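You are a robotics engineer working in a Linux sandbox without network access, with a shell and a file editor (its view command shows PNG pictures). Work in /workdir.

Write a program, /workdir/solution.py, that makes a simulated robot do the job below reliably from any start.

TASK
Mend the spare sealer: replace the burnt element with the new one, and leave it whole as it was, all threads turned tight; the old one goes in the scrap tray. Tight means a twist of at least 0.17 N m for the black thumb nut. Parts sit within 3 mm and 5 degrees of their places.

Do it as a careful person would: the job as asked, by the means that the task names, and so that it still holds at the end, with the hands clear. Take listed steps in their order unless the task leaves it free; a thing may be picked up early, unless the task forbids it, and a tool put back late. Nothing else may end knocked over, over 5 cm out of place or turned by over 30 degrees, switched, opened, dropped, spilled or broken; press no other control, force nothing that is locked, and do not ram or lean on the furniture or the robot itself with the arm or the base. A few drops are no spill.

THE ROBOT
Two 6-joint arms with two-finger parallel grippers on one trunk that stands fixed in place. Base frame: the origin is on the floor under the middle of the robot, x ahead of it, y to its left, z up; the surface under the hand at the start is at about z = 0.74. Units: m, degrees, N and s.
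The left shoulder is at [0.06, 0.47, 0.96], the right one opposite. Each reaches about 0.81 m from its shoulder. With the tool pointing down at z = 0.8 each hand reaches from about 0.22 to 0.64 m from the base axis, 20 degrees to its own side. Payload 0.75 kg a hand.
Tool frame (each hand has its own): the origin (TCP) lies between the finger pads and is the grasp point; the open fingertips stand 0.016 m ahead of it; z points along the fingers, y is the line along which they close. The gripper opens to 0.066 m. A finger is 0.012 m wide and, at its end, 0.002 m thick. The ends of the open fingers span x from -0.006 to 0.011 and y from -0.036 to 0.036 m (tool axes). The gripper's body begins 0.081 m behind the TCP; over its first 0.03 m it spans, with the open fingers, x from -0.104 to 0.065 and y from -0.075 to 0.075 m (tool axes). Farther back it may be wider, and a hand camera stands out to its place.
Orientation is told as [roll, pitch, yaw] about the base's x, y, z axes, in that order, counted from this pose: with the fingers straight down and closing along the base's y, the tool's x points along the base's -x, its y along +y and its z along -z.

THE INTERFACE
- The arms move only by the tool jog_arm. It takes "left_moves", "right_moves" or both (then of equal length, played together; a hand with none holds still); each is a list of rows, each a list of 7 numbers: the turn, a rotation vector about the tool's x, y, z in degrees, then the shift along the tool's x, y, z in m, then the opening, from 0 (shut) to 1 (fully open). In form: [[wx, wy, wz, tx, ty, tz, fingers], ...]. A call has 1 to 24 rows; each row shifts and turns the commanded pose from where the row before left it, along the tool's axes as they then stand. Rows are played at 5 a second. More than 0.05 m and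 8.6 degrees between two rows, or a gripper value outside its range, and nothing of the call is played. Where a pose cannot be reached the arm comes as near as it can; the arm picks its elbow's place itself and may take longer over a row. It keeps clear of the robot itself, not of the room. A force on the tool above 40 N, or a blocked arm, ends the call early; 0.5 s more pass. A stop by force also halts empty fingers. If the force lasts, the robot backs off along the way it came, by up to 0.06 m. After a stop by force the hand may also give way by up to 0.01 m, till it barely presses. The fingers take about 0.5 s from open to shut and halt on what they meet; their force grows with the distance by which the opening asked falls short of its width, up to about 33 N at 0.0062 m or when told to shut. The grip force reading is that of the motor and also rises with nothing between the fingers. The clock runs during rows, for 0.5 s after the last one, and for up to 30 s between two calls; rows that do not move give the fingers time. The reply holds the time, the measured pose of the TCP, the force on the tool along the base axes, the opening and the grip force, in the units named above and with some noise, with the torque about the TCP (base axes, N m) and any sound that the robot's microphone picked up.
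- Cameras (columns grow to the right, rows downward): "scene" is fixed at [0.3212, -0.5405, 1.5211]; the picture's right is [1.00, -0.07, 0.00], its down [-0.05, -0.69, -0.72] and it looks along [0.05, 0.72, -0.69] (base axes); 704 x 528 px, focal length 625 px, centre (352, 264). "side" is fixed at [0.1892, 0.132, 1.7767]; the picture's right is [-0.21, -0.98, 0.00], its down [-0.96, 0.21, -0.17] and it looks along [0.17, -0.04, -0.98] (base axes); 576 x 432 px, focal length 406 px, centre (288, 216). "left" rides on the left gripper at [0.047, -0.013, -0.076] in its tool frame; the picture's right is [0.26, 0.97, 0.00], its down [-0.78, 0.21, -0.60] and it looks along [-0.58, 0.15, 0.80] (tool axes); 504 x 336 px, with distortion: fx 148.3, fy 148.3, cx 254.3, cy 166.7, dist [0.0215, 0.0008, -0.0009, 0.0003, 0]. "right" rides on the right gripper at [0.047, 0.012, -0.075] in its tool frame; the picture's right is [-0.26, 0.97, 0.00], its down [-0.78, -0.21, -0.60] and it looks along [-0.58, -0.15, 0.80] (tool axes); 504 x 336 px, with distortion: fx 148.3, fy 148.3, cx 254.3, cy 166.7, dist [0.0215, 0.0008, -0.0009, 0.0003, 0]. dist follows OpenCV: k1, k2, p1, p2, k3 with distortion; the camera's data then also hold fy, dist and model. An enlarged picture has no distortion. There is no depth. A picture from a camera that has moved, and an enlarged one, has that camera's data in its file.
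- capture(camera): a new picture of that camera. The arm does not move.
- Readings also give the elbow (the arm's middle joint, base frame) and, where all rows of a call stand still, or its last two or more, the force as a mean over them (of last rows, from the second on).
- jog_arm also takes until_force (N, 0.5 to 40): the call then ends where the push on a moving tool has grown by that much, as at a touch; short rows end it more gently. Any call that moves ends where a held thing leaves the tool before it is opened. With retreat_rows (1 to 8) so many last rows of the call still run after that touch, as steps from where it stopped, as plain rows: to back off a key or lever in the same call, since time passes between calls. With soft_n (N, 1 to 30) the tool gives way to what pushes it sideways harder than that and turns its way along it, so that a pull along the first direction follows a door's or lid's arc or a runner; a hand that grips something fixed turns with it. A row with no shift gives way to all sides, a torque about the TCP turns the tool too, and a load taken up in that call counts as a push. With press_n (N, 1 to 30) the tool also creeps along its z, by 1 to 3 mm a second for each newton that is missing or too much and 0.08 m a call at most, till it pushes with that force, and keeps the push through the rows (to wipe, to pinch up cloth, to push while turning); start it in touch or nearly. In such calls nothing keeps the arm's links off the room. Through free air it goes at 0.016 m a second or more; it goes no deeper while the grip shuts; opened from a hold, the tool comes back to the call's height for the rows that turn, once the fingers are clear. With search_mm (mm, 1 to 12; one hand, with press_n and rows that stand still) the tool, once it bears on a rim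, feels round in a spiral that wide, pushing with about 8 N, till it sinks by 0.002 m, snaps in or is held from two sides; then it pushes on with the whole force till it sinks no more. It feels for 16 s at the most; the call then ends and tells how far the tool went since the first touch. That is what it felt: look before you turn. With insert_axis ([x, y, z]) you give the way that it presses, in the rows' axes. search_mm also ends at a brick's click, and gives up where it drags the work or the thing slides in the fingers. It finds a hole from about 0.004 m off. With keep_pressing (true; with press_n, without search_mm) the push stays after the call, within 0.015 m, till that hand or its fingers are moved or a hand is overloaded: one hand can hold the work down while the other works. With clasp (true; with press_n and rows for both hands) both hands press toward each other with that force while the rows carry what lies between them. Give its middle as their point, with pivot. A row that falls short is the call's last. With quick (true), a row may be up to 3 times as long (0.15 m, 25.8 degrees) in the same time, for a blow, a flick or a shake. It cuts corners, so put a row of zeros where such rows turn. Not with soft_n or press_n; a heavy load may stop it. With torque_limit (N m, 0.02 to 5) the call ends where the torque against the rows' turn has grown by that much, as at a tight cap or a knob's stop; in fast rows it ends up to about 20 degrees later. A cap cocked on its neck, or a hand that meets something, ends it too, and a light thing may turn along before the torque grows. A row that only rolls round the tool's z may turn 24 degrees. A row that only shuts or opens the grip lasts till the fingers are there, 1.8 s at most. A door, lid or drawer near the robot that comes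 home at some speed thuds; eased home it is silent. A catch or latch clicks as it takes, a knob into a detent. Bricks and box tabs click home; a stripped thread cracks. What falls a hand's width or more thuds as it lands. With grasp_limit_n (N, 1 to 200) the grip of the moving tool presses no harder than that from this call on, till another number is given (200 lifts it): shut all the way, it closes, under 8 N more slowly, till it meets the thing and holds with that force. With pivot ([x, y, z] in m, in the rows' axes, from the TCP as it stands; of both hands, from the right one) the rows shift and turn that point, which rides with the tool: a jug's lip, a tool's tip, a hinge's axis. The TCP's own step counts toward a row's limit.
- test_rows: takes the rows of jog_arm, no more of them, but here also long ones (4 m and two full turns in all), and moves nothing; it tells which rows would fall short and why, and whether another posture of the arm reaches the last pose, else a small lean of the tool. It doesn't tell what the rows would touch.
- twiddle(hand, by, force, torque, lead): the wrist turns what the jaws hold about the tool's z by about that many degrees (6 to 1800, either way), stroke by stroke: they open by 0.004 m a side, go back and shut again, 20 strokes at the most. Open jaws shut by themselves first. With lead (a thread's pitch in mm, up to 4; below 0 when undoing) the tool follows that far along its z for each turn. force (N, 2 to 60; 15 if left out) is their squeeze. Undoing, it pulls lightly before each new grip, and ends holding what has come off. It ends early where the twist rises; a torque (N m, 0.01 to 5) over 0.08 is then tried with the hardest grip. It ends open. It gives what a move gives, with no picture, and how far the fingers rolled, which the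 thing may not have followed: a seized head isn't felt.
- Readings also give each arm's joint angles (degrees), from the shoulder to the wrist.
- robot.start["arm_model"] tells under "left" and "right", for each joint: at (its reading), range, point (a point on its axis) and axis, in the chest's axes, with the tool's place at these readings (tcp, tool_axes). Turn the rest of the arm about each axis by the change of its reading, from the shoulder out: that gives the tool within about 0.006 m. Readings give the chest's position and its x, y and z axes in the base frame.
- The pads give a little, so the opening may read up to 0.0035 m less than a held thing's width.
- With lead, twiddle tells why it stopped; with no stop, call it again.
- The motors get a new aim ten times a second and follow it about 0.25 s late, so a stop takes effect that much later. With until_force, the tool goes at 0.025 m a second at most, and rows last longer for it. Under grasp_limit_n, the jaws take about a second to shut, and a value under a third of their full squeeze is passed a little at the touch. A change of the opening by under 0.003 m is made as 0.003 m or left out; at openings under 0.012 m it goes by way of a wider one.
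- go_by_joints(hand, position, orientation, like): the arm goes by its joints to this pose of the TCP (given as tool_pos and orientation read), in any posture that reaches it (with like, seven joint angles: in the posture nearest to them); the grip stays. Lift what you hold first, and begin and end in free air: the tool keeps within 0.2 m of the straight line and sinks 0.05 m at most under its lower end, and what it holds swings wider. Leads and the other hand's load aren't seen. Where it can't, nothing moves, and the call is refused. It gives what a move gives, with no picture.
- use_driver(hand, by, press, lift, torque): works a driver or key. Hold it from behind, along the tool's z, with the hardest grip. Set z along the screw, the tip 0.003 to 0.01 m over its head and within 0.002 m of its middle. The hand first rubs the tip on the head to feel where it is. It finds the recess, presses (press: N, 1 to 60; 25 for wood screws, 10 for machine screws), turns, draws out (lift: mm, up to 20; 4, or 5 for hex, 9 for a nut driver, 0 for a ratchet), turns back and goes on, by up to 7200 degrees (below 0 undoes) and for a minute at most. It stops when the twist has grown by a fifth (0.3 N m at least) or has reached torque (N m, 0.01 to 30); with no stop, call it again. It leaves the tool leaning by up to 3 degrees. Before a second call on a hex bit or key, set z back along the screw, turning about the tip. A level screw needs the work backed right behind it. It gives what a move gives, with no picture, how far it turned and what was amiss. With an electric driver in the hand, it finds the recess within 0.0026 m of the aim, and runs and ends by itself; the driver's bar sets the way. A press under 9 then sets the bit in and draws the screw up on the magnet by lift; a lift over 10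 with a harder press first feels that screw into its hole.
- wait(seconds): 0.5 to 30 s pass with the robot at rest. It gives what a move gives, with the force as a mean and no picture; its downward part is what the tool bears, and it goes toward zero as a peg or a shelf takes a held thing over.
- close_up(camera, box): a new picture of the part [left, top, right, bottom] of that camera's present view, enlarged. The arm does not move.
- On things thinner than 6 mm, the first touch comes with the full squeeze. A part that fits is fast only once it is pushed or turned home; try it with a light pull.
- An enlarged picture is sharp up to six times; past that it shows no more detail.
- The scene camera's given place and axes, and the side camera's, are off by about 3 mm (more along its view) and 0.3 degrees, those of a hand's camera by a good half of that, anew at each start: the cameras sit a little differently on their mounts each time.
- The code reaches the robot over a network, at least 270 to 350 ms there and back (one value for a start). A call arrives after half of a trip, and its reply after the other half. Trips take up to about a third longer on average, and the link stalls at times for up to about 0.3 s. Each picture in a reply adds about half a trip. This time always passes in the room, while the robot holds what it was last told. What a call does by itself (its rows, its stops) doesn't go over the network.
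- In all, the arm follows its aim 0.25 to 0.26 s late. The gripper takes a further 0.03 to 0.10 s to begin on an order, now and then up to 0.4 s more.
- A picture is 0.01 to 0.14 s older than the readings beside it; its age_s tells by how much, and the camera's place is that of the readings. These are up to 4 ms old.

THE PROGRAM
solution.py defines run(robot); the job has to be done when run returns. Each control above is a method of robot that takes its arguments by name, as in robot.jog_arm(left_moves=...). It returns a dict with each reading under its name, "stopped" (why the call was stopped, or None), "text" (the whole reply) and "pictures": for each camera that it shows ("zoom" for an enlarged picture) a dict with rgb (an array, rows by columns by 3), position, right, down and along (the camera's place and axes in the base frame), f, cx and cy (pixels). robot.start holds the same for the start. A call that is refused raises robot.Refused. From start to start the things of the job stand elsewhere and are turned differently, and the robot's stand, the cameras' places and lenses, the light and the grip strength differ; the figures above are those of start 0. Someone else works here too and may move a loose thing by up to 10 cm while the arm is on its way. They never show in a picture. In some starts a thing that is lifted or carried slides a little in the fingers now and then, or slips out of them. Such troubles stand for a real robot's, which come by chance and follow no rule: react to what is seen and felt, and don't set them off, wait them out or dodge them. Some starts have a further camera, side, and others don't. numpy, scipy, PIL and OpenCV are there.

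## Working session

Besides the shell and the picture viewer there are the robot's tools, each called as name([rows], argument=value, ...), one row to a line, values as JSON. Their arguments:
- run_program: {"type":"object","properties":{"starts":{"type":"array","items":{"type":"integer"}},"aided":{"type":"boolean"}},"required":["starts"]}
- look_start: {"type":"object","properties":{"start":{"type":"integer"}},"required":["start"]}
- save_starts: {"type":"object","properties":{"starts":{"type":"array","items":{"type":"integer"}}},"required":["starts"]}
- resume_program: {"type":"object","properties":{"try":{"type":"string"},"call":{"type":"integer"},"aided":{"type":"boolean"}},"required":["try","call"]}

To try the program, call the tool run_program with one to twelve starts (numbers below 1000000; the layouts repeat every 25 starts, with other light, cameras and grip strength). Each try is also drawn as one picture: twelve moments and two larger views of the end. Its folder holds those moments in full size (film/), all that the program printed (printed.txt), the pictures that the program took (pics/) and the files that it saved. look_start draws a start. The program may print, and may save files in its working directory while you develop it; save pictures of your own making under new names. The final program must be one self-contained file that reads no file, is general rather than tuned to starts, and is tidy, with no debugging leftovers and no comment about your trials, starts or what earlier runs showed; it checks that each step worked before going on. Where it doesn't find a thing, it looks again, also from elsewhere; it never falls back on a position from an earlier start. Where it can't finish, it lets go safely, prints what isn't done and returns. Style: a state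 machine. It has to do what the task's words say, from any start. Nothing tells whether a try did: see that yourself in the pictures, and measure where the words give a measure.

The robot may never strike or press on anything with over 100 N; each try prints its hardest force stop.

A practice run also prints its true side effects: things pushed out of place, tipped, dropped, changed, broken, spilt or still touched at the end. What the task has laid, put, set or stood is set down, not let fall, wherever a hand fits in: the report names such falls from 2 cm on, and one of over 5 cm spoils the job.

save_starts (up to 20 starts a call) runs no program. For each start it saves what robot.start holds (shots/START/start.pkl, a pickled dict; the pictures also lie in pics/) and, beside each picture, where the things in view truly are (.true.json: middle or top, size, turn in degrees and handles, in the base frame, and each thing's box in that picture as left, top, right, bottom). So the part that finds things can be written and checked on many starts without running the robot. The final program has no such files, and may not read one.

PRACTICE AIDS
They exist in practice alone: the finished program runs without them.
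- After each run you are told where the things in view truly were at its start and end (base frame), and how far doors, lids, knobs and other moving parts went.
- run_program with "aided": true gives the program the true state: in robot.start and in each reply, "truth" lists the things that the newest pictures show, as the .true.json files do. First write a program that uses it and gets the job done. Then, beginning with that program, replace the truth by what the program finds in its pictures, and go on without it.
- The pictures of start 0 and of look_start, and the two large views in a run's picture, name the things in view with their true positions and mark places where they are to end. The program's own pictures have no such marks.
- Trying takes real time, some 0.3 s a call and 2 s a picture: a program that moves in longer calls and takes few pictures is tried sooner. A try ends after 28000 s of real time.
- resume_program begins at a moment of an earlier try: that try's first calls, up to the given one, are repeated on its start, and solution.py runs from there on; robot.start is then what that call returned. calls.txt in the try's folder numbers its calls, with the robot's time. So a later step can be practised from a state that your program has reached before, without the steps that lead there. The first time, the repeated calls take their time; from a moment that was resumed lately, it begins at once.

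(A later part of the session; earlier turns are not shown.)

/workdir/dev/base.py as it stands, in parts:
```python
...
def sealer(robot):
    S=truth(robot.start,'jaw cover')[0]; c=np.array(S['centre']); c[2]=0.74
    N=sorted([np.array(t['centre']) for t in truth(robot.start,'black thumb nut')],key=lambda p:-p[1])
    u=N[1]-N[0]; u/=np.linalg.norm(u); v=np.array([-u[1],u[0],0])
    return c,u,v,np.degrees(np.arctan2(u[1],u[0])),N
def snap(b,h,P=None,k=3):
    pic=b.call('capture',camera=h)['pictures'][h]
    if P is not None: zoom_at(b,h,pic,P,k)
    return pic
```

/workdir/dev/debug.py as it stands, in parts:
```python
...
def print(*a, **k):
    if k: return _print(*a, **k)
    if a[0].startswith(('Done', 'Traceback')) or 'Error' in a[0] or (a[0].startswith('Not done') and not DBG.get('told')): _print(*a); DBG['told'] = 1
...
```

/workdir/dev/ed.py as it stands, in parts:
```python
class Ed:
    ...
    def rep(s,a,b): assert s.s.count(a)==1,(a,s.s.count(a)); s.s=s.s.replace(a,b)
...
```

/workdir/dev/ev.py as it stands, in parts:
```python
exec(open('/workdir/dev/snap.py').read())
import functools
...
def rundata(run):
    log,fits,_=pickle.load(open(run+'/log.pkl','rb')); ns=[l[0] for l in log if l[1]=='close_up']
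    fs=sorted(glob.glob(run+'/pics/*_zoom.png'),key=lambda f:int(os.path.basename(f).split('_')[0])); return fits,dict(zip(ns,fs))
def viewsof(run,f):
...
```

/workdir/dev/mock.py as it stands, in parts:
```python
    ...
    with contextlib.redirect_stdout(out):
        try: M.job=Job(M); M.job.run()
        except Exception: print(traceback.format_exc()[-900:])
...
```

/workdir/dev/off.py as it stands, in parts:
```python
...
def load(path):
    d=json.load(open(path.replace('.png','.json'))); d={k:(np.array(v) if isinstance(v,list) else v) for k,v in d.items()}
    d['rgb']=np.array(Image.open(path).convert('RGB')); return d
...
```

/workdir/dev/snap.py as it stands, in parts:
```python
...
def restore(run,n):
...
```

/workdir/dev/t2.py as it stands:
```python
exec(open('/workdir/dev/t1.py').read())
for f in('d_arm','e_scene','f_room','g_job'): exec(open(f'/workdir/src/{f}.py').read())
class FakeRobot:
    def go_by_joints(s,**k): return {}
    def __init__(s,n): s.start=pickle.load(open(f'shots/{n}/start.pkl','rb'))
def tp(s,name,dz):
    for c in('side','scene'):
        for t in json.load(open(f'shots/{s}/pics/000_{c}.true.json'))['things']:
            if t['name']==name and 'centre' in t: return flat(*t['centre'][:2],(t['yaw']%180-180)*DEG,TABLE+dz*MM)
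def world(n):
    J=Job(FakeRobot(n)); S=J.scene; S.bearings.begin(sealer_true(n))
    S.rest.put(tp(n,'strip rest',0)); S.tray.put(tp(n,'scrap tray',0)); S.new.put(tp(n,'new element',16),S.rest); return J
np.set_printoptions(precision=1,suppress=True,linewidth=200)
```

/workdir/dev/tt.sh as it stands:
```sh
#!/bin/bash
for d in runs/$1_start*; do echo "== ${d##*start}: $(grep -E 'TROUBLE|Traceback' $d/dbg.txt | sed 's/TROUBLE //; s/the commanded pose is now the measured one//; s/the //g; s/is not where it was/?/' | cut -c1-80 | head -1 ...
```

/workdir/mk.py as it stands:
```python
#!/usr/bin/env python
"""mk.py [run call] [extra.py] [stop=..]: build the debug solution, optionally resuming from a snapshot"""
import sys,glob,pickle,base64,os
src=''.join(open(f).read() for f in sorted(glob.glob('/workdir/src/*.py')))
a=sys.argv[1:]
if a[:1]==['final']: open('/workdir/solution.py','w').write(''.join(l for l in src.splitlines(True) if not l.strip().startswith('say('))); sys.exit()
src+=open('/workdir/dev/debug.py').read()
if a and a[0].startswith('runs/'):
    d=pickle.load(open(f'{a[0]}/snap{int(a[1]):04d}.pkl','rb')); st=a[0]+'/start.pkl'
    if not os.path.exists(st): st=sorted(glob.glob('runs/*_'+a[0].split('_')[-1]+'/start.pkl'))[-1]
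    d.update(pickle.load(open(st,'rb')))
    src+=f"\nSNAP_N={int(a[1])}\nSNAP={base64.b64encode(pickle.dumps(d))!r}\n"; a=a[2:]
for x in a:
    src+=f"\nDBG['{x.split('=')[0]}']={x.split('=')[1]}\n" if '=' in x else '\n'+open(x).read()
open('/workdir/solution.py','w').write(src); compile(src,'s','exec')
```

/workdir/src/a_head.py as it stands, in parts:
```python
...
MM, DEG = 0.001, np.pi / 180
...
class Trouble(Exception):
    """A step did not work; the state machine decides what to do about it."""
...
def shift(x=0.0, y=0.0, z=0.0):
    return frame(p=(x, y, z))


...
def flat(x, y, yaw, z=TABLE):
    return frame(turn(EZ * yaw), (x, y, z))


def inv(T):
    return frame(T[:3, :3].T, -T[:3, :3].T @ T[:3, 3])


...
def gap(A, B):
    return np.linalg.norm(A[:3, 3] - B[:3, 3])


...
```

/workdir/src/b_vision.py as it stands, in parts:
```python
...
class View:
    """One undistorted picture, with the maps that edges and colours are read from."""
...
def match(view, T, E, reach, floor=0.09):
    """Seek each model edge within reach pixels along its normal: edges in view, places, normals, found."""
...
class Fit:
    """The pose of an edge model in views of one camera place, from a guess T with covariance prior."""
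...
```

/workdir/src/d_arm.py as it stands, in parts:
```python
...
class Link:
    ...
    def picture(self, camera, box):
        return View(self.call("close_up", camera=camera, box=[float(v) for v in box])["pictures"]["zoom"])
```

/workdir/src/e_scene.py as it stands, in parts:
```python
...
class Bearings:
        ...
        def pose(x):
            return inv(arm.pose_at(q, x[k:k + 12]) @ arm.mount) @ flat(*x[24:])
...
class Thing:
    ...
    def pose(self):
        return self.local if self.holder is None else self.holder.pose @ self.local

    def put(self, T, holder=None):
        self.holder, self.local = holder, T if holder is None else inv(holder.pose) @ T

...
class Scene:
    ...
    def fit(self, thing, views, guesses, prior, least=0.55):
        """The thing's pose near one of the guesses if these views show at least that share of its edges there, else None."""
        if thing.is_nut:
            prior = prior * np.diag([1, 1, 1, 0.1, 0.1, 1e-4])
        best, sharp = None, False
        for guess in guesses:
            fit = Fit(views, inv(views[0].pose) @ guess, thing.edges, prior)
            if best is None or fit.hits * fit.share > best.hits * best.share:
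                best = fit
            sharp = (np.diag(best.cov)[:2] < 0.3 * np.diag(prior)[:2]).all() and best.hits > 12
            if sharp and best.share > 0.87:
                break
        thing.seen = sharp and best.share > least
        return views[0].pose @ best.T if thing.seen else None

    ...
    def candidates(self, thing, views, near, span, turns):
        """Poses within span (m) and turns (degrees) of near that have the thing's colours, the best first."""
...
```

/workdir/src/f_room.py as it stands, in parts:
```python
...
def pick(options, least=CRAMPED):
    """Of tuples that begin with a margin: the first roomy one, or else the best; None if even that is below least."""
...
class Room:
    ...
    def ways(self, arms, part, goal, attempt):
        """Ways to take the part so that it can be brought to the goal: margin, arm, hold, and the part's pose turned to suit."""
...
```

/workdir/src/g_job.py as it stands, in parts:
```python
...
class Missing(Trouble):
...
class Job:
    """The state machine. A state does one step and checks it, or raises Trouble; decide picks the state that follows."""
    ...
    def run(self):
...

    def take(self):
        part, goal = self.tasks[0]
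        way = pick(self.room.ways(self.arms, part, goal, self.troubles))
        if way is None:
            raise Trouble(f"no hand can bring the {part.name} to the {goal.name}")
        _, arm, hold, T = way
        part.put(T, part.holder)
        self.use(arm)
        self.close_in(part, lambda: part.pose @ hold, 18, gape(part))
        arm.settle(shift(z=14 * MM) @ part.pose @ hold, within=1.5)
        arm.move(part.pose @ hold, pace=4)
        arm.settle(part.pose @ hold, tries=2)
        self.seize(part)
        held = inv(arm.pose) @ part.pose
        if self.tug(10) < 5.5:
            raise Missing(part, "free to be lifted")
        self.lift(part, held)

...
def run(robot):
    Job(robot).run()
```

```bash
cd /workdir && cat > /tmp/e.py <<'E'
from dev.ed import *
with Ed(E) as e:
    e.rep('''        best, sharp = None, False
        for guess in guesses:
            fit = Fit(views, inv(views[0].pose) @ guess, thing.edges, prior)
''','''        twins = [part.pose for part in self.parts if part is not thing and (part.box == thing.box).all()]
        best, sharp = None, False
        for guess in guesses:
            fit = Fit(views, inv(views[0].pose) @ guess, thing.edges, prior)
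            if any(gap(views[0].pose @ fit.T, twin) < 14 * MM for twin in twins):
                continue
''')
with Ed(G) as e:
    e.rep('''            raise Trouble(f"no hand can bring the {part.name} to the {goal.name}")
''','''            raise Missing(part, f"where a hand can bring it to the {goal.name}")
''')
E
cat dev/ed.py; PYTHONPATH=. python /tmp/e.py; cat dev/snap.py
python - <<'E'
import glob,re,numpy as np
for d,n in (('022_start30',663),('022_start36',742),('026_start21',697),('027_start37',721),('027_start39',696),('028_start77',549)):
    L=[l for l in open(f'/workdir/runs/{d}/dbg.txt') if re.match(r'\[(\d+)\]',l) and n-8<int(re.match(r'\[(\d+)\]',l)[1])<n+14 and ('nut' in l) and 'truth' not in l]
    print(d); print(''.join(re.sub(r'moved.*onS','',l) for l in L))
E
```

```text
class Ed:
    def __init__(s,p): s.p=p; s.s=open(p).read()
    def __enter__(s): return s
    def __exit__(s,e,*a):
        if e is None: open(s.p,'w').write(s.s)
    def rep(s,a,b): assert s.s.count(a)==1,(a,s.s.count(a)); s.s=s.s.replace(a,b)
    def cut(s,a,b,new): assert s.s.count(a)==1,(a,s.s.count(a)); i=s.s.index(a); j=s.s.index(b,i); s.s=s.s[:i]+new+s.s[j:]
A,B,C,D,E,F,G=['/workdir/src/'+f+'.py' for f in 'a_head b_vision c_shapes d_arm e_scene f_room g_job'.split()]
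exec(open('/workdir/dev/t2.py').read())
def restore(run,n):
    d=pickle.load(open(f'{run}/snap{n:04d}.pkl','rb')); job=Job(FakeRobot(0)); s=job.scene; T=[s.sealer,s.rest,s.tray]+s.parts; H=[None]+job.arms+T
    st=pickle.load(open(sorted(glob.glob('runs/*_'+run.split('_')[-1]+'/start.pkl'))[-1],'rb')); state=dict(job.link.state,arm_model=st['arm_model'])
    state.update(pickle.load(open(run+'/log.pkl','rb'))[0][0][3])
    for a in job.arms: a.chain=Chain(state,a.hand)
    s.bearings.x,s.bearings.P,s.bearings.seen_at=d['x'],d['P'],d['seen']
    for t,(h,l) in zip(T,d['things']): t.holder,t.local=H[h],l
    for a,v in zip(job.arms,d['arms']): a.__dict__.update(v); a.load=H[v['load']]
    job.tasks=[(H[a],H[b]) for a,b in d['tasks']] if 'tasks' in d else job.tasks[len(job.tasks)-d['left']:]; job.arm=job.arms[d['arm']]; return job
022_start30
[659]   see front nut  True 0.90 43 n0/1  (87.7 -132.1 5.0)
[663]   see front nut  False 0.02 1 n3/10  (84.2 -138.6 5.0)
[663] TROUBLE the front nut is not where it was
[663] STATE back_off [('front nut', 'sealer')] t=1231
[665] STATE search [('front nut', 'sealer')] t=1237
[667] STATE search [('front nut', 'sealer')] t=1240
[669]   see front nut  True 0.96 23 n0/1  (44.7 -112.3 -1.7)
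[671]   see front nut  True 0.77 37 n3/9  (46.4 -114.7 2.4)
[671] STATE take [('front nut', 'sealer')] t=1242
[674]   see front nut  True 0.88 42 n1/2  (46.8 -115.2 3.8)

022_start36
[739]   see rear nut  True 0.78 38 n0/9  (-98.6 -1.9 66.5)
[739] STATE take [('front nut', 'sealer')] t=1323
[742]   see front nut  False 0.20 10 n4/10  (-10.8 -129.4 5.1)
[742] TROUBLE the front nut is not where it was
[742] STATE back_off [('front nut', 'sealer')] t=1328
[744] STATE search [('front nut', 'sealer')] t=1332
[746] STATE search [('front nut', 'sealer')] t=1334
[748]   see front nut  True 1.00 24 n0/1  (-22.0 -138.1 -0.5)
[750]   see front nut  True 0.91 44 n0/1  (-21.4 -139.8 2.8)
[750] STATE take [('front nut', 'sealer')] t=1337
[753]   see front nut  True 0.96 46 n0/1  (-21.3 -140.4 5.0)

026_start21
[693]   see front nut  True 0.89 42 n0/1  (-18.8 -132.1 4.9)
[697]   see front nut  False 0.01 0 n9/10  (-28.7 -134.5 5.1)
[697] TROUBLE the front nut is not where it was
[697] STATE back_off [('front nut', 'sealer')] t=1270
[699] STATE search [('front nut', 'sealer')] t=1276
[701] STATE search [('front nut', 'sealer')] t=1279
[703]   see front nut  True 0.88 21 n0/1  (-53.4 -99.1 -3.1)
[705]   see front nut  True 0.76 36 n5/9  (-52.2 -101.0 -0.2)
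[705] STATE take [('front nut', 'sealer')] t=1281
[708]   see front nut  True 0.81 39 n0/10  (-54.4 -103.3 5.7)

027_start37
[714]   see rear nut  True 0.82 40 n0/9  (-99.0 0.0 66.9)
[714] STATE take [('front nut', 'sealer')] t=1252
[717]   see front nut  True 0.97 46 n0/1  (-32.2 -130.9 5.7)
[721]   see front nut  False 0.06 3 n8/10  (-34.3 -122.9 6.0)
[721] TROUBLE the front nut is not where it was
[721] STATE back_off [('front nut', 'sealer')] t=1261
[723] STATE search [('front nut', 'sealer')] t=1267
[725] STATE search [('front nut', 'sealer')] t=1270
[727]   see front nut  True 0.96 23 n1/2  (-45.7 -98.5 9.5)
[729]   see front nut  True 0.96 46 n0/1  (-45.9 -98.0 7.8)
[729] STATE take [('front nut', 'sealer')] t=1272
[732]   see front nut  True 0.92 44 n0/1  (-46.5 -96.2 6.2)

027_start39
[692]   see front nut  True 0.91 44 n0/1  (96.5 -149.0 4.9)
[696]   see front nut  False 0.07 4 n8/10  (98.4 -141.7 5.1)
[696] TROUBLE the front nut is not where it was
[696] STATE back_off [('front nut', 'sealer')] t=1366
[698] STATE search [('front nut', 'sealer')] t=1372
[700] STATE search [('front nut', 'sealer')] t=1375
[702]   see front nut  True 0.92 22 n0/1  (86.3 -116.3 -3.2)
[704]   see front nut  True 0.89 42 n3/4  (86.7 -118.9 0.2)
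[704] STATE take [('front nut', 'sealer')] t=1377
[707]   see front nut  True 0.97 46 n0/1  (87.0 -120.5 5.0)

028_start77
[542] STATE take [('rear nut', 'sealer')] t=952
[545]   see rear nut  True 0.81 39 n7/10  (-33.9 -151.5 6.4)
[549]   see rear nut  False 0.05 2 n8/10  (-24.8 -151.2 6.9)
[549] TROUBLE the rear nut is not where it was
[549] STATE back_off [('rear nut', 'sealer')] t=962
[551] STATE search [('rear nut', 'sealer')] t=968
[553] STATE search [('rear nut', 'sealer')] t=971
[555]   see rear nut  True 0.79 19 n0/8  (-17.6 -121.6 0.8)
[557]   see rear nut  True 0.85 41 n0/9  (-17.8 -124.2 2.8)
[557] STATE take [('rear nut', 'sealer')] t=973
[560]   see rear nut  True 0.78 38 n6/10  (-18.9 -124.3 3.8)
```

```bash
cd /workdir && nproc && cat > dev/near.py <<'E'
exec(open('/workdir/dev/t2.py').read())
from multiprocessing import Pool
def one(n):
    rng=np.random.default_rng(n); J=world(n%12); S=J.scene; front,rear=S.nuts
    S.new.put(S.sealer.pose@S.new.seat,S.sealer); S.burnt.put(S.tray.pose@shift(z=.004),S.tray)
    front.put(S.rest.pose@flat(.02,-.004,rng.uniform(0,7),.005),S.rest); out=[]
    for _ in range(14):
        while 1:
            p=rng.uniform((-42.5,-55),(42.5,55)); d=np.hypot(p[0]-20,p[1]+4)
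            if d>24.5 and (d<34 or rng.random()<.3): break
        rear.put(S.rest.pose@flat(*p*MM,rng.uniform(0,7),.005),S.rest)
        w=pick(J.room.ways(J.arms,rear,S.sealer,0)); out.append((n%12,*p,d,-99 if w is None else w[0]))
    return out
with Pool(4) as P: R=np.array(sum(P.map(one,range(24)),[]))
print(len(R)); print(R[R[:,4]<8][np.argsort(R[R[:,4]<8][:,3])])
E
time python dev/near.py
```

```text
2
336
[[  8.   17.4 -28.4  24.5 -99. ]
 [  2.   -3.3 -11.8  24.6   5.9]
 [  4.   41.6 -16.   24.7 -99. ]
 [  2.   40.3  10.1  24.7   6. ]
 [ 10.    7.8  17.5  24.7   6.2]
 [  7.   31.8  17.8  24.8   4. ]
 [  5.   39.  -20.1  24.9 -99. ]
 [  6.   14.6  20.4  25.    7.2]
 [ 11.   38.1  13.4  25.1 -99. ]
 [  1.   32.8  17.6  25.1 -99. ]
 [ 10.   16.2  21.1  25.3   4.4]
 [  9.    4.6  16.4  25.6   7.1]
 [  5.   25.4 -29.1  25.7   6.3]
 [  8.   38.1  14.2  25.7 -99. ]
 [  1.   22.4  21.8  25.9   6.5]
 [  4.   41.3 -19.1  26.1 -99. ]
 [  8.   41.4  11.2  26.2   4.3]
 [  7.   36.2 -24.9  26.4   6.1]
 [  8.   41.4 -19.9  26.7 -99. ]
 [  2.   32.7  19.8  26.9 -99. ]
 [  2.   40.1 -22.1  27.  -99. ]
 [  0.   36.3 -26.5  27.8 -99. ]
 [  4.   37.6  18.2  28.4   7. ]
 [  6.   41.4  14.6  28.4 -99. ]
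 [  8.   41.2 -23.1  28.5 -99. ]
 [  3.   42.  -22.7  28.8 -99. ]
 [ 10.   33.6 -29.5  28.9   5.5]
 [  4.   35.5 -29.3  29.7 -99. ]
 [  9.   42.4 -24.1  30.1 -99. ]
 [  2.   39.5 -30.1  32.6   4.2]
 [  3.   36.7 -32.2  32.8   6.8]
 [  0.   35.2  25.2  32.9   7.4]
 [  1.   39.1  22.9  33.  -99. ]
 [  0.   38.  -34.2  35.1   4.3]
 [  7.   33.8  30.3  37.    8. ]]
real	0m47.232s
user	1m33.072s
sys	0m0.279s
```

```bash
cd /workdir && cat > /tmp/e.py <<'E'
from dev.ed import *
with Ed(G) as e:
    e.rep('''        if way is None:
''','''        if way is None:
            if all(each.is_nut for each, _ in self.tasks):
                self.tasks.reverse()
''')
    e.rep('''    def take(self):
''','''    def take(self):
        """Pick the part up. A nut that is hemmed in lets the other one go first."""
''')
E
PYTHONPATH=. python /tmp/e.py
cat > /tmp/m.py <<'E'
import sys
src=open('/workdir/dev/mock.py').read().replace("M.job=Job(M); M.job.run()","M.job=Job(M); M.job.tasks[-2:]=M.job.tasks[:-3:-1]; M.job.run()")
exec(src)
E
(Q=1 timeout 550 python /tmp/m.py 0:6 & Q=1 timeout 550 python /tmp/m.py 6:12; wait)
```

```text
(no output)
```

```bash
cd /workdir && cat > dev/twin.py <<'E'
exec(open('/workdir/dev/snap.py').read())
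say=lambda *a:0
for run,k,n in(('runs/029_start83',493,495),('runs/029_start86',595,597)):
    log,fits,_=pickle.load(open(run+'/log.pkl','rb')); ns=[l[0] for l in log if l[1]=='close_up']
    fs=sorted(glob.glob(run+'/pics/*_zoom.png'),key=lambda f:int(os.path.basename(f).split('_')[0]))
    J=restore(run,k); S=J.scene; f=[f for f in fits if f['n'][0]==n and 'nut' in f['name']][0]
    v=View(load(fs[ns.index(n)])); v.pose=f['pose']; v.clear=cv2.imdecode(f['clear'][0],0); rear=S.nuts[1]; rear.put(rear.pose)
    g=S.candidates(rear,[v],rear.pose,.13,30)[:8]; on=lambda T:(inv(S.sealer.pose)@T)[:3,3]/MM
    print([on(T) for T in g]); print('other',on(S.nuts[0].pose),'found',on(S.fit(rear,[v],g,S.ASTRAY)))
E
python dev/twin.py
```

```text
[array([ -21.7, -100.3,    2. ]), array([ -23.6, -109.1,   16. ]), array([  -4.4, -147.1,   50. ]), array([ -28.5, -117.2,   32. ]), array([   2.7, -142.6,   32. ]), array([-132.6,  -32.6,    2. ]), array([   6.3, -140.3,   16. ]), array([  10.5, -135.1,    2. ])]
other [  19.  -133.1    4.8] found [-19.2 -98.7  -0.6]
[array([ -62.8, -151.2,    2. ]), array([ -62.5, -157.2,   16. ]), array([-133.8,  -24.9,    2. ]), array([ -29.6, -155.9,   50. ]), array([ -26.8, -149.8,   32. ]), array([ -59.4, -160.1,   32. ]), array([-22.7, -26.5,   2. ]), array([ -24. , -143.7,   16. ])]
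other [ -21.7 -141.6    5.1] found [ -63.2 -152.2    1.5]
```

```bash
cd /workdir && (Q=1 timeout 560 python dev/mock.py 0:4 & Q=1 EV=move timeout 560 python dev/mock.py 4:10; wait); ./mk.py && grep -c EXPERIMENT solution.py
```

```text
6 FAIL [475.5 -82.5]-102 [327. -56.]-100 [ 570. -123.]-99 631s cpu 13 moved strip rest to [369.  -41.3] | take: the new element is not where it was | take: the cover is not where a hand can bring it to the sealer
1
```

run_program(starts=[83,86,89,90,91,92,93,94,95,96,97,98])

```text
start 83: the program ran to its end; ended at 1699 s after 869 calls; force stops 0; side effects: none; picture: runs/030_start83/film.png
truly, at the start (base frame, m): spare sealer middle [0.429, 0.115, 0.796], turned -78.0 degrees; new element middle [0.267, 0.06, 0.758], turned -81.0 degrees; jaw cover middle [0.434, 0.09, 0.802], turned -78.0 degrees; black thumb nut middle [0.414, 0.188, 0.814], turned -78.0 degrees; black thumb nut middle [0.454, -0.007, 0.814], turned -78.0 degrees; scrap tray top [0.549, 0.117, 0.744], turned -77.0 degrees; spare sealer arm middle [0.388, 0.312, 0.985], turned to 115.0 degrees (shut 0.0, open 115.0); strip rest middle [0.31, 0.066, 0.748], turned -81.0 degrees; folded red t-shirt middle [0.494, -0.18, 0.771], turned -75.0 degrees; folded grey t-shirt middle [0.491, -0.177, 0.75], turned -78.0 degrees; scrap tray middle [0.549, 0.117, 0.753], turned -77.0 degrees
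truly, at the end (base frame, m): spare sealer middle [0.426, 0.114, 0.796], turned -80.0 degrees; new element middle [0.43, 0.089, 0.802], turned -80.0 degrees; jaw cover middle [0.43, 0.089, 0.802], turned -80.0 degrees; black thumb nut middle [0.412, 0.188, 0.814], turned -43.0 degrees; black thumb nut middle [0.448, -0.009, 0.814], turned -168.0 degrees; burnt element middle [0.515, 0.114, 0.746], turned -77.0 degrees; scrap tray top [0.51, 0.107, 0.744], turned -81.0 degrees; spare sealer arm middle [0.39, 0.311, 0.985], turned to 115.0 degrees (shut 0.0, open 115.0); yellow t-shirt middle [0.473, -0.432, 0.77], its own corners (two of the hem, then the upper outer ends) [[0.393, -0.429, 0.742], [0.469, -0.462, 0.744], [0.481, -0.518, 0.741], [0.399, -0.358, 0.741]], the middle of its top edge [0.575, -0.433, 0.749], 17% lying open
truly, parts that move: spare sealer arm turns from 0 (shut) to 115 (open) degrees: 115 at the start, 115 to 115 on the way, 115 at the end
Done: the new element is in, the cover is on, both nuts are tight and the old element is in the tray.

start 86: the program ran to its end; ended at 1825 s after 1027 calls; force stops 0; side effects: none; picture: runs/030_start86/film.png
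truly, at the start (base frame, m): spare sealer middle [0.467, -0.069, 0.796], turned -91.0 degrees; new element middle [0.288, -0.046, 0.758], turned -97.0 degrees; jaw cover middle [0.467, -0.094, 0.802], turned -91.0 degrees; black thumb nut middle [0.468, 0.006, 0.814], turned -91.0 degrees; black thumb nut middle [0.465, -0.194, 0.814], turned -91.0 degrees; scrap tray top [0.589, -0.103, 0.744], turned -94.0 degrees; spare sealer arm middle [0.471, 0.132, 0.985], turned to 115.0 degrees (shut 0.0, open 115.0); strip rest middle [0.332, -0.051, 0.748], turned -97.0 degrees; folded red t-shirt middle [0.446, -0.369, 0.771], turned -93.0 degrees; folded grey t-shirt middle [0.443, -0.365, 0.75], turned -96.0 degrees; scrap tray middle [0.589, -0.103, 0.753], turned -94.0 degrees; yellow t-shirt middle [0.348, -0.602, 0.77], its own corners (two of the hem, then the upper outer ends) [[0.273, -0.575, 0.742], [0.335, -0.629, 0.744], [0.33, -0.686, 0.741], [0.3, -0.509, 0.741]], the middle of its top edge [0.444, -0.634, 0.749], 17% lying open
truly, at the end (base frame, m): spare sealer middle [0.465, -0.07, 0.796], turned -91.0 degrees; new element middle [0.464, -0.096, 0.802], turned -91.0 degrees; jaw cover middle [0.465, -0.094, 0.802], turned -91.0 degrees; black thumb nut middle [0.467, 0.005, 0.814], turned 42.0 degrees; black thumb nut middle [0.462, -0.195, 0.814], turned -92.0 degrees; burnt element middle [0.55, -0.11, 0.746], turned -90.0 degrees; scrap tray top [0.55, -0.101, 0.744], turned -89.0 degrees; yellow t-shirt middle [0.348, -0.602, 0.77], its own corners (two of the hem, then the upper outer ends) [[0.273, -0.575, 0.742], [0.335, -0.629, 0.744], [0.33, -0.686, 0.741], [0.3, -0.509, 0.741]], the middle of its top edge [0.444, -0.634, 0.749],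 17% lying open; folded red t-shirt middle [0.446, -0.369, 0.771], turned -93.0 degrees; folded grey t-shirt middle [0.443, -0.365, 0.75], turned -96.0 degrees
truly, parts that move: spare sealer arm turns from 0 (shut) to 115 (open) degrees: 115 at the start, 115 to 115 on the way, 115 at the end
Done: the new element is in, the cover is on, both nuts are tight and the old element is in the tray.

start 89: the program ran to its end; ended at 1667 s after 893 calls; force stops 0; side effects: none; picture: runs/030_start89/film.png
truly, at the start (base frame, m): spare sealer middle [0.473, 0.106, 0.796], turned -77.0 degrees; new element middle [0.306, -0.031, 0.758], turned -79.0 degrees; jaw cover middle [0.478, 0.081, 0.802], turned -77.0 degrees; black thumb nut middle [0.456, 0.179, 0.814], turned -77.0 degrees; black thumb nut middle [0.5, -0.016, 0.814], turned -77.0 degrees; burnt element middle [0.478, 0.081, 0.802], turned -77.0 degrees; scrap tray top [0.588, 0.085, 0.744], turned -80.0 degrees; spare sealer arm middle [0.429, 0.302, 0.985], turned to 115.0 degrees (shut 0.0, open 115.0); strip rest middle [0.35, -0.023, 0.748], turned -79.0 degrees; folded red t-shirt middle [0.518, -0.209, 0.771], turned -78.0 degrees; folded grey t-shirt middle [0.514, -0.206, 0.75], turned -81.0 degrees; scrap tray middle [0.588, 0.085, 0.753], turned -80.0 degrees
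truly, at the end (base frame, m): spare sealer middle [0.471, 0.105, 0.796], turned -78.0 degrees; new element middle [0.476, 0.08, 0.802], turned -78.0 degrees; jaw cover middle [0.477, 0.08, 0.802], turned -78.0 degrees; black thumb nut middle [0.455, 0.178, 0.814], turned 95.0 degrees; black thumb nut middle [0.497, -0.017, 0.814], turned 79.0 degrees; burnt element middle [0.561, 0.09, 0.746], turned -79.0 degrees; scrap tray top [0.555, 0.081, 0.744], turned -76.0 degrees; spare sealer arm middle [0.429, 0.301, 0.985], turned to 115.0 degrees (shut 0.0, open 115.0); yellow t-shirt middle [0.483, -0.459, 0.77], its own corners (two of the hem, then the upper outer ends) [[0.403, -0.452, 0.742], [0.477, -0.489, 0.744], [0.487, -0.545, 0.741], [0.413, -0.381, 0.741]], the middle of its top edge [0.584, -0.465, 0.749], 17% lying open
truly, parts that move: spare sealer arm turns from 0 (shut) to 115 (open) degrees: 115 at the start, 115 to 115 on the way, 115 at the end
Done: the new element is in, the cover is on, both nuts are tight and the old element is in the tray.

start 90: the program ran to its end; ended at 1653 s after 910 calls; force stops 0; side effects: none; picture: runs/030_start90/film.png
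truly, at the start (base frame, m): spare sealer middle [0.51, -0.105, 0.796], turned -105.0 degrees; new element middle [0.317, -0.059, 0.758], turned -104.0 degrees; jaw cover middle [0.503, -0.13, 0.802], turned -105.0 degrees; black thumb nut middle [0.529, -0.033, 0.814], turned -105.0 degrees; black thumb nut middle [0.478, -0.226, 0.814], turned -105.0 degrees; scrap tray top [0.616, -0.156, 0.744], turned -103.0 degrees; folded red t-shirt middle [0.435, -0.398, 0.771], turned -102.0 degrees; folded grey t-shirt middle [0.433, -0.394, 0.75], turned -104.0 degrees; spare sealer arm middle [0.561, 0.089, 0.985], turned to 115.0 degrees (shut 0.0, open 115.0); strip rest middle [0.36, -0.07, 0.748], turned -104.0 degrees; yellow t-shirt middle [0.305, -0.614, 0.77], its own corners (two of the hem, then the upper outer ends) [[0.234, -0.576, 0.742], [0.288, -0.639, 0.744], [0.274, -0.695, 0.741], [0.271, -0.515, 0.741]], the middle of its top edge [0.395, -0.66, 0.749], 17% lying open; scrap tray middle [0.616, -0.156, 0.753], turned -103.0 degrees; sealer leaflet middle [0.801, -0.173, 0.873], turned -109.0 degrees
truly, at the end (base frame, m): spare sealer middle [0.507, -0.106, 0.796], turned -106.0 degrees; new element middle [0.5, -0.131, 0.802], turned -106.0 degrees; jaw cover middle [0.5, -0.13, 0.802], turned -106.0 degrees; black thumb nut middle [0.528, -0.034, 0.814], turned 3.0 degrees; black thumb nut middle [0.473, -0.226, 0.814], turned -119.0 degrees; burnt element middle [0.575, -0.159, 0.746], turned -107.0 degrees; scrap tray top [0.577, -0.149, 0.744], turned -108.0 degrees; yellow t-shirt middle [0.305, -0.614, 0.77], its own corners (two of the hem, then the upper outer ends) [[0.234, -0.576, 0.742], [0.288, -0.639, 0.744], [0.274, -0.695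, 0.741], [0.271, -0.515, 0.741]], the middle of its top edge [0.395, -0.66, 0.749], 17% lying open; folded red t-shirt middle [0.435, -0.398, 0.771], turned -102.0 degrees; folded grey t-shirt middle [0.433, -0.394, 0.75], turned -104.0 degrees
truly, parts that move: spare sealer arm turns from 0 (shut) to 115 (open) degrees: 115 at the start, 115 to 115 on the way, 115 at the end
Done: the new element is in, the cover is on, both nuts are tight and the old element is in the tray.

start 91: the program ran to its end; ended at 1649 s after 918 calls; force stops 0; side effects: none; picture: runs/030_start91/film.png
truly, at the start (base frame, m): spare sealer middle [0.485, -0.093, 0.796], turned -98.0 degrees; new element middle [0.31, -0.111, 0.758], turned -99.0 degrees; jaw cover middle [0.481, -0.118, 0.802], turned -98.0 degrees; black thumb nut middle [0.496, -0.019, 0.814], turned -98.0 degrees; black thumb nut middle [0.467, -0.217, 0.814], turned -98.0 degrees; burnt element middle [0.481, -0.118, 0.802], turned -98.0 degrees; scrap tray top [0.605, -0.129, 0.744], turned -95.0 degrees; spare sealer arm middle [0.515, 0.105, 0.985], turned to 115.0 degrees (shut 0.0, open 115.0); strip rest middle [0.354, -0.118, 0.748], turned -99.0 degrees; folded red t-shirt middle [0.459, -0.394, 0.771], turned -94.0 degrees; folded grey t-shirt middle [0.456, -0.39, 0.75], turned -96.0 degrees; scrap tray middle [0.605, -0.129, 0.753], turned -95.0 degrees
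truly, at the end (base frame, m): spare sealer middle [0.477, -0.095, 0.796], turned -99.0 degrees; new element middle [0.473, -0.12, 0.802], turned -99.0 degrees; jaw cover middle [0.473, -0.12, 0.802], turned -98.0 degrees; black thumb nut middle [0.488, -0.021, 0.814], turned 18.0 degrees; black thumb nut middle [0.458, -0.219, 0.814], turned -94.0 degrees; burnt element middle [0.569, -0.126, 0.746], turned -100.0 degrees; scrap tray top [0.566, -0.129, 0.744], turned -100.0 degrees; yellow t-shirt middle [0.359, -0.625, 0.77], its own corners (two of the hem, then the upper outer ends) [[0.283, -0.597, 0.742], [0.345, -0.652, 0.744], [0.339, -0.709, 0.741], [0.312, -0.531, 0.741]], the middle of its top edge [0.454, -0.658, 0.749], 17% lying open; folded red t-shirt middle [0.459, -0.394, 0.771], turned -94.0 degrees; folded grey t-shirt middle [0.456, -0.39, 0.75], turned -96.0 degrees
truly, parts that move: spare sealer arm turns from 0 (shut) to 115 (open) degrees: 115 at the start, 115 to 115 on the way, 115 at the end
Done: the new element is in, the cover is on, both nuts are tight and the old element is in the tray.

start 92: the program ran to its end; ended at 1697 s after 839 calls; force stops 0; side effects: none; picture: runs/030_start92/film.png
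truly, at the start (base frame, m): spare sealer middle [0.449, 0.113, 0.796], turned -75.0 degrees; new element middle [0.287, 0.084, 0.758], turned -73.0 degrees; jaw cover middle [0.456, 0.089, 0.802], turned -75.0 degrees; black thumb nut middle [0.43, 0.186, 0.814], turned -75.0 degrees; black thumb nut middle [0.482, -0.008, 0.814], turned -75.0 degrees; scrap tray top [0.557, 0.109, 0.744], turned -77.0 degrees; spare sealer arm middle [0.397, 0.307, 0.985], turned to 115.0 degrees (shut 0.0, open 115.0); strip rest middle [0.329, 0.097, 0.748], turned -73.0 degrees; folded red t-shirt middle [0.501, -0.188, 0.771], turned -75.0 degrees; folded grey t-shirt middle [0.498, -0.185, 0.75], turned -78.0 degrees; scrap tray middle [0.557, 0.109, 0.753], turned -77.0 degrees
truly, at the end (base frame, m): spare sealer middle [0.447, 0.113, 0.796], turned -76.0 degrees; new element middle [0.452, 0.088, 0.802], turned -76.0 degrees; jaw cover middle [0.452, 0.088, 0.802], turned -76.0 degrees; black thumb nut middle [0.428, 0.185, 0.814], turned -39.0 degrees; black thumb nut middle [0.478, -0.009, 0.814], turned -175.0 degrees; burnt element middle [0.533, 0.094, 0.746], turned -76.0 degrees; scrap tray top [0.527, 0.103, 0.744], turned -75.0 degrees; spare sealer arm middle [0.397, 0.307, 0.985], turned to 115.0 degrees (shut 0.0, open 115.0); yellow t-shirt middle [0.48, -0.439, 0.77], its own corners (two of the hem, then the upper outer ends) [[0.399, -0.437, 0.742], [0.476, -0.469, 0.744], [0.488, -0.525, 0.741], [0.406, -0.365, 0.741]], the middle of its top edge [0.581, -0.44, 0.749], 17% lying open
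truly, parts that move: spare sealer arm turns from 0 (shut) to 115 (open) degrees: 115 at the start, 115 to 115 on the way, 115 at the end
Done: the new element is in, the cover is on, both nuts are tight and the old element is in the tray.

start 93: the program ran to its end; ended at 1627 s after 874 calls; force stops 0; side effects: none; picture: runs/030_start93/film.png
truly, at the start (base frame, m): spare sealer middle [0.517, 0.137, 0.796], turned -92.0 degrees; new element middle [0.342, 0.089, 0.758], turned -94.0 degrees; jaw cover middle [0.516, 0.112, 0.802], turned -92.0 degrees; black thumb nut middle [0.519, 0.212, 0.814], turned -92.0 degrees; black thumb nut middle [0.512, 0.012, 0.814], turned -92.0 degrees; scrap tray top [0.625, 0.097, 0.744], turned -87.0 degrees; spare sealer arm middle [0.524, 0.337, 0.985], turned to 115.0 degrees (shut 0.0, open 115.0); strip rest middle [0.386, 0.086, 0.748], turned -94.0 degrees; folded red t-shirt middle [0.516, -0.184, 0.771], turned -86.0 degrees; folded grey t-shirt middle [0.513, -0.181, 0.75], turned -89.0 degrees; scrap tray middle [0.625, 0.097, 0.753], turned -87.0 degrees
truly, at the end (base frame, m): spare sealer middle [0.513, 0.137, 0.796], turned -93.0 degrees; new element middle [0.512, 0.112, 0.802], turned -93.0 degrees; jaw cover middle [0.513, 0.112, 0.802], turned -93.0 degrees; black thumb nut middle [0.517, 0.211, 0.814], turned -68.0 degrees; black thumb nut middle [0.507, 0.012, 0.814], turned 143.0 degrees; burnt element middle [0.631, 0.11, 0.746], turned -83.0 degrees; scrap tray top [0.625, 0.097, 0.744], turned -87.0 degrees; yellow t-shirt middle [0.449, -0.427, 0.77], its own corners (two of the hem, then the upper outer ends) [[0.37, -0.41, 0.742], [0.439, -0.456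, 0.744], [0.441, -0.513, 0.741], [0.389, -0.341, 0.741]], the middle of its top edge [0.548, -0.447, 0.749], 17% lying open; spare sealer arm middle [0.523, 0.337, 0.985], turned to 115.0 degrees (shut 0.0, open 115.0)
truly, parts that move: spare sealer arm turns from 0 (shut) to 115 (open) degrees: 115 at the start, 115 to 115 on the way, 115 at the end
Done: the new element is in, the cover is on, both nuts are tight and the old element is in the tray.

start 94: the program ran to its end; ended at 1819 s after 947 calls; force stops 0; side effects: none; picture: runs/030_start94/film.png
truly, at the start (base frame, m): spare sealer middle [0.481, 0.085, 0.796], turned -88.0 degrees; new element middle [0.316, 0.038, 0.758], turned -97.0 degrees; jaw cover middle [0.482, 0.06, 0.802], turned -88.0 degrees; black thumb nut middle [0.478, 0.16, 0.814], turned -88.0 degrees; black thumb nut middle [0.486, -0.04, 0.814], turned -88.0 degrees; burnt element middle [0.482, 0.06, 0.802], turned -88.0 degrees; scrap tray top [0.611, 0.066, 0.744], turned -88.0 degrees; spare sealer arm middle [0.474, 0.286, 0.985], turned to 115.0 degrees (shut 0.0, open 115.0); strip rest middle [0.36, 0.032, 0.748], turned -97.0 degrees; folded red t-shirt middle [0.497, -0.214, 0.771], turned -87.0 degrees; folded grey t-shirt middle [0.494, -0.21, 0.75], turned -90.0 degrees; scrap tray middle [0.611, 0.066, 0.753], turned -88.0 degrees; yellow t-shirt middle [0.425, -0.456, 0.77], its own corners (two of the hem, then the upper outer ends) [[0.347, -0.437, 0.742], [0.415, -0.484, 0.744], [0.415, -0.541, 0.741], [0.367, -0.368, 0.741]], the middle of its top edge [0.524, -0.477, 0.749], 17% lying open
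truly, at the end (base frame, m): spare sealer middle [0.479, 0.085, 0.796], turned -89.0 degrees; new element middle [0.48, 0.059, 0.802], turned -89.0 degrees; jaw cover middle [0.479, 0.06, 0.802], turned -89.0 degrees; black thumb nut middle [0.477, 0.16, 0.814], turned -53.0 degrees; black thumb nut middle [0.482, -0.04, 0.814], turned 144.0 degrees; burnt element middle [0.622, 0.082, 0.746], turned -88.0 degrees; scrap tray top [0.611, 0.066, 0.744], turned -88.0 degrees; yellow t-shirt middle [0.425, -0.456, 0.77], its own corners (two of the hem, then the upper outer ends) [[0.347, -0.437, 0.742], [0.415, -0.484, 0.744], [0.415, -0.541, 0.741], [0.367, -0.368, 0.741]], the middle of its top edge [0.524, -0.477, 0.749], 17% lying open; spare sealer arm middle [0.474, 0.286, 0.985], turned to 115.0 degrees (shut 0.0, open 115.0)
truly, parts that move: spare sealer arm turns from 0 (shut) to 115 (open) degrees: 115 at the start, 115 to 115 on the way, 115 at the end
Done: the new element is in, the cover is on, both nuts are tight and the old element is in the tray.

start 95: the program ran to its end; ended at 1684 s after 915 calls; force stops 0; side effects: none; picture: runs/030_start95/film.png
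truly, at the start (base frame, m): spare sealer middle [0.444, -0.043, 0.796], turned -91.0 degrees; new element middle [0.287, -0.011, 0.758], turned -90.0 degrees; jaw cover middle [0.444, -0.068, 0.802], turned -91.0 degrees; black thumb nut middle [0.446, 0.032, 0.814], turned -91.0 degrees; black thumb nut middle [0.442, -0.168, 0.814], turned -91.0 degrees; scrap tray top [0.569, -0.095, 0.744], turned -91.0 degrees; spare sealer arm middle [0.448, 0.158, 0.985], turned to 115.0 degrees (shut 0.0, open 115.0); strip rest middle [0.331, -0.011, 0.748], turned -90.0 degrees; folded red t-shirt middle [0.444, -0.37, 0.771], turned -89.0 degrees; folded grey t-shirt middle [0.441, -0.366, 0.75], turned -92.0 degrees; scrap tray middle [0.569, -0.095, 0.753], turned -91.0 degrees
truly, at the end (base frame, m): spare sealer middle [0.44, -0.044, 0.796], turned -92.0 degrees; new element middle [0.439, -0.07, 0.802], turned -92.0 degrees; jaw cover middle [0.439, -0.068, 0.802], turned -92.0 degrees; black thumb nut middle [0.442, 0.031, 0.814], turned -100.0 degrees; black thumb nut middle [0.435, -0.169, 0.814], turned -31.0 degrees; burnt element middle [0.529, -0.105, 0.746], turned -97.0 degrees; scrap tray top [0.528, -0.096, 0.744], turned -94.0 degrees; yellow t-shirt middle [0.362, -0.608, 0.77], its own corners (two of the hem, then the upper outer ends) [[0.284, -0.586, 0.742], [0.35, -0.636, 0.744], [0.349, -0.694, 0.741], [0.308, -0.518, 0.741]], the middle of its top edge [0.46, -0.634, 0.749], 17% lying open; folded red t-shirt middle [0.444, -0.37, 0.771], turned -89.0 degrees; folded grey t-shirt middle [0.441, -0.366, 0.75], turned -92.0 degrees; spare sealer arm middle [0.447, 0.157, 0.985], turned to 115.0 degrees (shut 0.0, open 115.0)
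truly, parts that move: spare sealer arm turns from 0 (shut) to 115 (open) degrees: 115 at the start, 115 to 115 on the way, 115 at the end
Done: the new element is in, the cover is on, both nuts are tight and the old element is in the tray.

start 96: the program ran to its end; ended at 1690 s after 877 calls; force stops 0; side effects: none; picture: runs/030_start96/film.png
truly, at the start (base frame, m): spare sealer middle [0.446, 0.055, 0.796], turned -77.0 degrees; new element middle [0.272, 0.035, 0.758], turned -81.0 degrees; jaw cover middle [0.451, 0.03, 0.802], turned -77.0 degrees; black thumb nut middle [0.429, 0.128, 0.814], turned -77.0 degrees; black thumb nut middle [0.474, -0.067, 0.814], turned -77.0 degrees; burnt element middle [0.451, 0.03, 0.802], turned -77.0 degrees; scrap tray top [0.56, 0.042, 0.744], turned -78.0 degrees; spare sealer arm middle [0.4, 0.25, 0.985], turned to 115.0 degrees (shut 0.0, open 115.0); strip rest middle [0.316, 0.042, 0.748], turned -81.0 degrees; folded red t-shirt middle [0.5, -0.254, 0.771], turned -76.0 degrees; folded grey t-shirt middle [0.496, -0.251, 0.75], turned -79.0 degrees; scrap tray middle [0.56, 0.042, 0.753], turned -78.0 degrees
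truly, at the end (base frame, m): spare sealer middle [0.444, 0.055, 0.796], turned -77.0 degrees; new element middle [0.45, 0.03, 0.802], turned -77.0 degrees; jaw cover middle [0.45, 0.031, 0.802], turned -77.0 degrees; black thumb nut middle [0.428, 0.128, 0.814], turned -46.0 degrees; black thumb nut middle [0.471, -0.067, 0.814], turned -97.0 degrees; burnt element middle [0.534, 0.051, 0.746], turned -78.0 degrees; scrap tray top [0.531, 0.037, 0.744], turned -75.0 degrees; spare sealer arm middle [0.4, 0.251, 0.985], turned to 115.0 degrees (shut 0.0, open 115.0); yellow t-shirt middle [0.473, -0.505, 0.77], its own corners (two of the hem, then the upper outer ends) [[0.393, -0.501, 0.742], [0.469, -0.535, 0.744], [0.48, -0.591, 0.741], [0.401, -0.43, 0.741]], the middle of its top edge [0.575, -0.508, 0.749], 17% lying open
truly, parts that move: spare sealer arm turns from 0 (shut) to 115 (open) degrees: 115 at the start, 115 to 115 on the way, 115 at the end
Done: the new element is in, the cover is on, both nuts are tight and the old element is in the tray.

start 97: the program ran to its end; ended at 1859 s after 1038 calls; force stops 0; side effects: none; picture: runs/030_start97/film.png
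truly, at the start (base frame, m): spare sealer middle [0.482, -0.046, 0.796], turned -84.0 degrees; new element middle [0.298, 0.001, 0.758], turned -79.0 degrees; jaw cover middle [0.485, -0.071, 0.802], turned -84.0 degrees; black thumb nut middle [0.474, 0.029, 0.814], turned -84.0 degrees; black thumb nut middle [0.496, -0.17, 0.814], turned -84.0 degrees; scrap tray top [0.602, -0.052, 0.744], turned -83.0 degrees; spare sealer arm middle [0.461, 0.154, 0.985], turned to 115.0 degrees (shut 0.0, open 115.0); strip rest middle [0.341, 0.01, 0.748], turned -79.0 degrees; folded red t-shirt middle [0.515, -0.341, 0.771], turned -82.0 degrees; folded grey t-shirt middle [0.512, -0.338, 0.75], turned -84.0 degrees; scrap tray middle [0.602, -0.052, 0.753], turned -83.0 degrees
truly, at the end (base frame, m): spare sealer middle [0.482, -0.047, 0.796], turned -84.0 degrees; new element middle [0.484, -0.072, 0.802], turned -84.0 degrees; jaw cover middle [0.485, -0.072, 0.802], turned -84.0 degrees; black thumb nut middle [0.474, 0.027, 0.814], turned -107.0 degrees; black thumb nut middle [0.495, -0.172, 0.814], turned -33.0 degrees; burnt element middle [0.573, -0.069, 0.746], turned -83.0 degrees; scrap tray top [0.567, -0.06, 0.744], turned -88.0 degrees; yellow t-shirt middle [0.466, -0.589, 0.77], its own corners (two of the hem, then the upper outer ends) [[0.387, -0.577, 0.742], [0.459, -0.618, 0.744], [0.465, -0.675, 0.741], [0.4, -0.507, 0.741]], the middle of its top edge [0.567, -0.601, 0.749], 17% lying open; folded red t-shirt middle [0.515, -0.341, 0.771], turned -82.0 degrees; folded grey t-shirt middle [0.512, -0.338, 0.75], turned -84.0 degrees; spare sealer arm middle [0.461, 0.152, 0.985], turned to 115.0 degrees (shut 0.0, open 115.0)
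truly, parts that move: spare sealer arm turns from 0 (shut) to 115 (open) degrees: 115 at the start, 115 to 115 on the way, 115 at the end
Done: the new element is in, the cover is on, both nuts are tight and the old element is in the tray.

start 98: the program ran to its end; ended at 1723 s after 950 calls; force stops 0; side effects: none; picture: runs/030_start98/film.png
truly, at the start (base frame, m): spare sealer middle [0.472, -0.059, 0.796], turned -98.0 degrees; new element middle [0.302, -0.011, 0.758], turned -113.0 degrees; jaw cover middle [0.468, -0.084, 0.802], turned -98.0 degrees; black thumb nut middle [0.482, 0.015, 0.814], turned -98.0 degrees; black thumb nut middle [0.454, -0.183, 0.814], turned -98.0 degrees; scrap tray top [0.584, -0.108, 0.744], turned -98.0 degrees; spare sealer arm middle [0.5, 0.14, 0.985], turned to 115.0 degrees (shut 0.0, open 115.0); strip rest middle [0.342, -0.028, 0.748], turned -113.0 degrees; folded red t-shirt middle [0.425, -0.365, 0.771], turned -97.0 degrees; folded grey t-shirt middle [0.422, -0.361, 0.75], turned -99.0 degrees; scrap tray middle [0.584, -0.108, 0.753], turned -98.0 degrees; yellow t-shirt middle [0.313, -0.591, 0.77], its own corners (two of the hem, then the upper outer ends) [[0.239, -0.56, 0.742], [0.298, -0.618, 0.744], [0.29, -0.674, 0.741], [0.271, -0.495, 0.741]], the middle of its top edge [0.407, -0.629, 0.749], 17% lying open
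truly, at the end (base frame, m): spare sealer middle [0.471, -0.061, 0.796], turned -98.0 degrees; new element middle [0.468, -0.086, 0.802], turned -98.0 degrees; jaw cover middle [0.468, -0.085, 0.802], turned -98.0 degrees; black thumb nut middle [0.482, 0.014, 0.814], turned -104.0 degrees; black thumb nut middle [0.454, -0.184, 0.814], turned 164.0 degrees; burnt element middle [0.547, -0.112, 0.746], turned -99.0 degrees; scrap tray top [0.544, -0.105, 0.744], turned -100.0 degrees; yellow t-shirt middle [0.313, -0.591, 0.77], its own corners (two of the hem, then the upper outer ends) [[0.239, -0.56, 0.742], [0.298, -0.618, 0.744], [0.29, -0.674, 0.741], [0.271, -0.495, 0.741]], the middle of its top edge [0.407, -0.629, 0.749], 17% lying open; folded red t-shirt middle [0.425, -0.365, 0.771], turned -97.0 degrees; folded grey t-shirt middle [0.422, -0.361, 0.75], turned -99.0 degrees
truly, parts that move: spare sealer arm turns from 0 (shut) to 115 (open) degrees: 115 at the start, 115 to 115 on the way, 115 at the end
Done: the new element is in, the cover is on, both nuts are tight and the old element is in the tray.
```

```bash
cd /workdir; dev/tt.sh 030; grep -il "crack\|thud" runs/030*/dbg.txt; for s in 93 94; do grep -n "STATE draw_up" -A1 runs/030_start$s/dbg.txt | cut -c1-150; done; grep -h '!!' runs/030*/dbg.txt | sed 's/^\[[0-9]*\]//; s/[0-9.]\+/N/g' | sort | uniq -c | sort -rn | cut -c1-260 | head
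```

```text
== 83: [418] left hand was stopped in row 8 (left hand): held thing left tool; |
== 86: [850] front nut did not go onto its studs|[873] front nut did not go onto its studs|
== 89: 
== 90: 
== 91: 
== 92: [441] left hand was stopped in row 12 (left hand): held thing left tool; |
== 93: 
== 94: 
== 95: 
== 96: 
== 97: 
== 98: [768] front nut ?|
151:[382] STATE draw_up [('burnt element', 'scrap tray')] t=712
152:[382] STATE draw_up [('burnt element', 'scrap tray')] t=712
153:[382] STATE draw_up [('burnt element', 'scrap tray')] t=712
154-[382] STATE take [('burnt element', 'scrap tray')] t=712
161:[432] STATE draw_up [('burnt element', 'scrap tray')] t=806
162:[432] STATE draw_up [('burnt element', 'scrap tray')] t=806
163:[432] STATE draw_up [('burnt element', 'scrap tray')] t=806
164-[432] STATE take [('burnt element', 'scrap tray')] t=806
     34    !! stopped in row N (right hand): the torque grew by the amount asked; the commanded pose is now the measured one ['stopped in row N (right hand): the torque grew by the amount asked; the commanded pose is now the measured one']
     14    !! stopped in row N (left hand): the torque grew by the amount asked; the commanded pose is now the measured one ['stopped in row N (left hand): the torque grew by the amount asked; the commanded pose is now the measured one']
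      2    !! stopped in row N (left hand): the held thing left the tool; the commanded pose is now the measured one ['stopped in row N (left hand): the held thing left the tool; the commanded pose is now the measured one']
```

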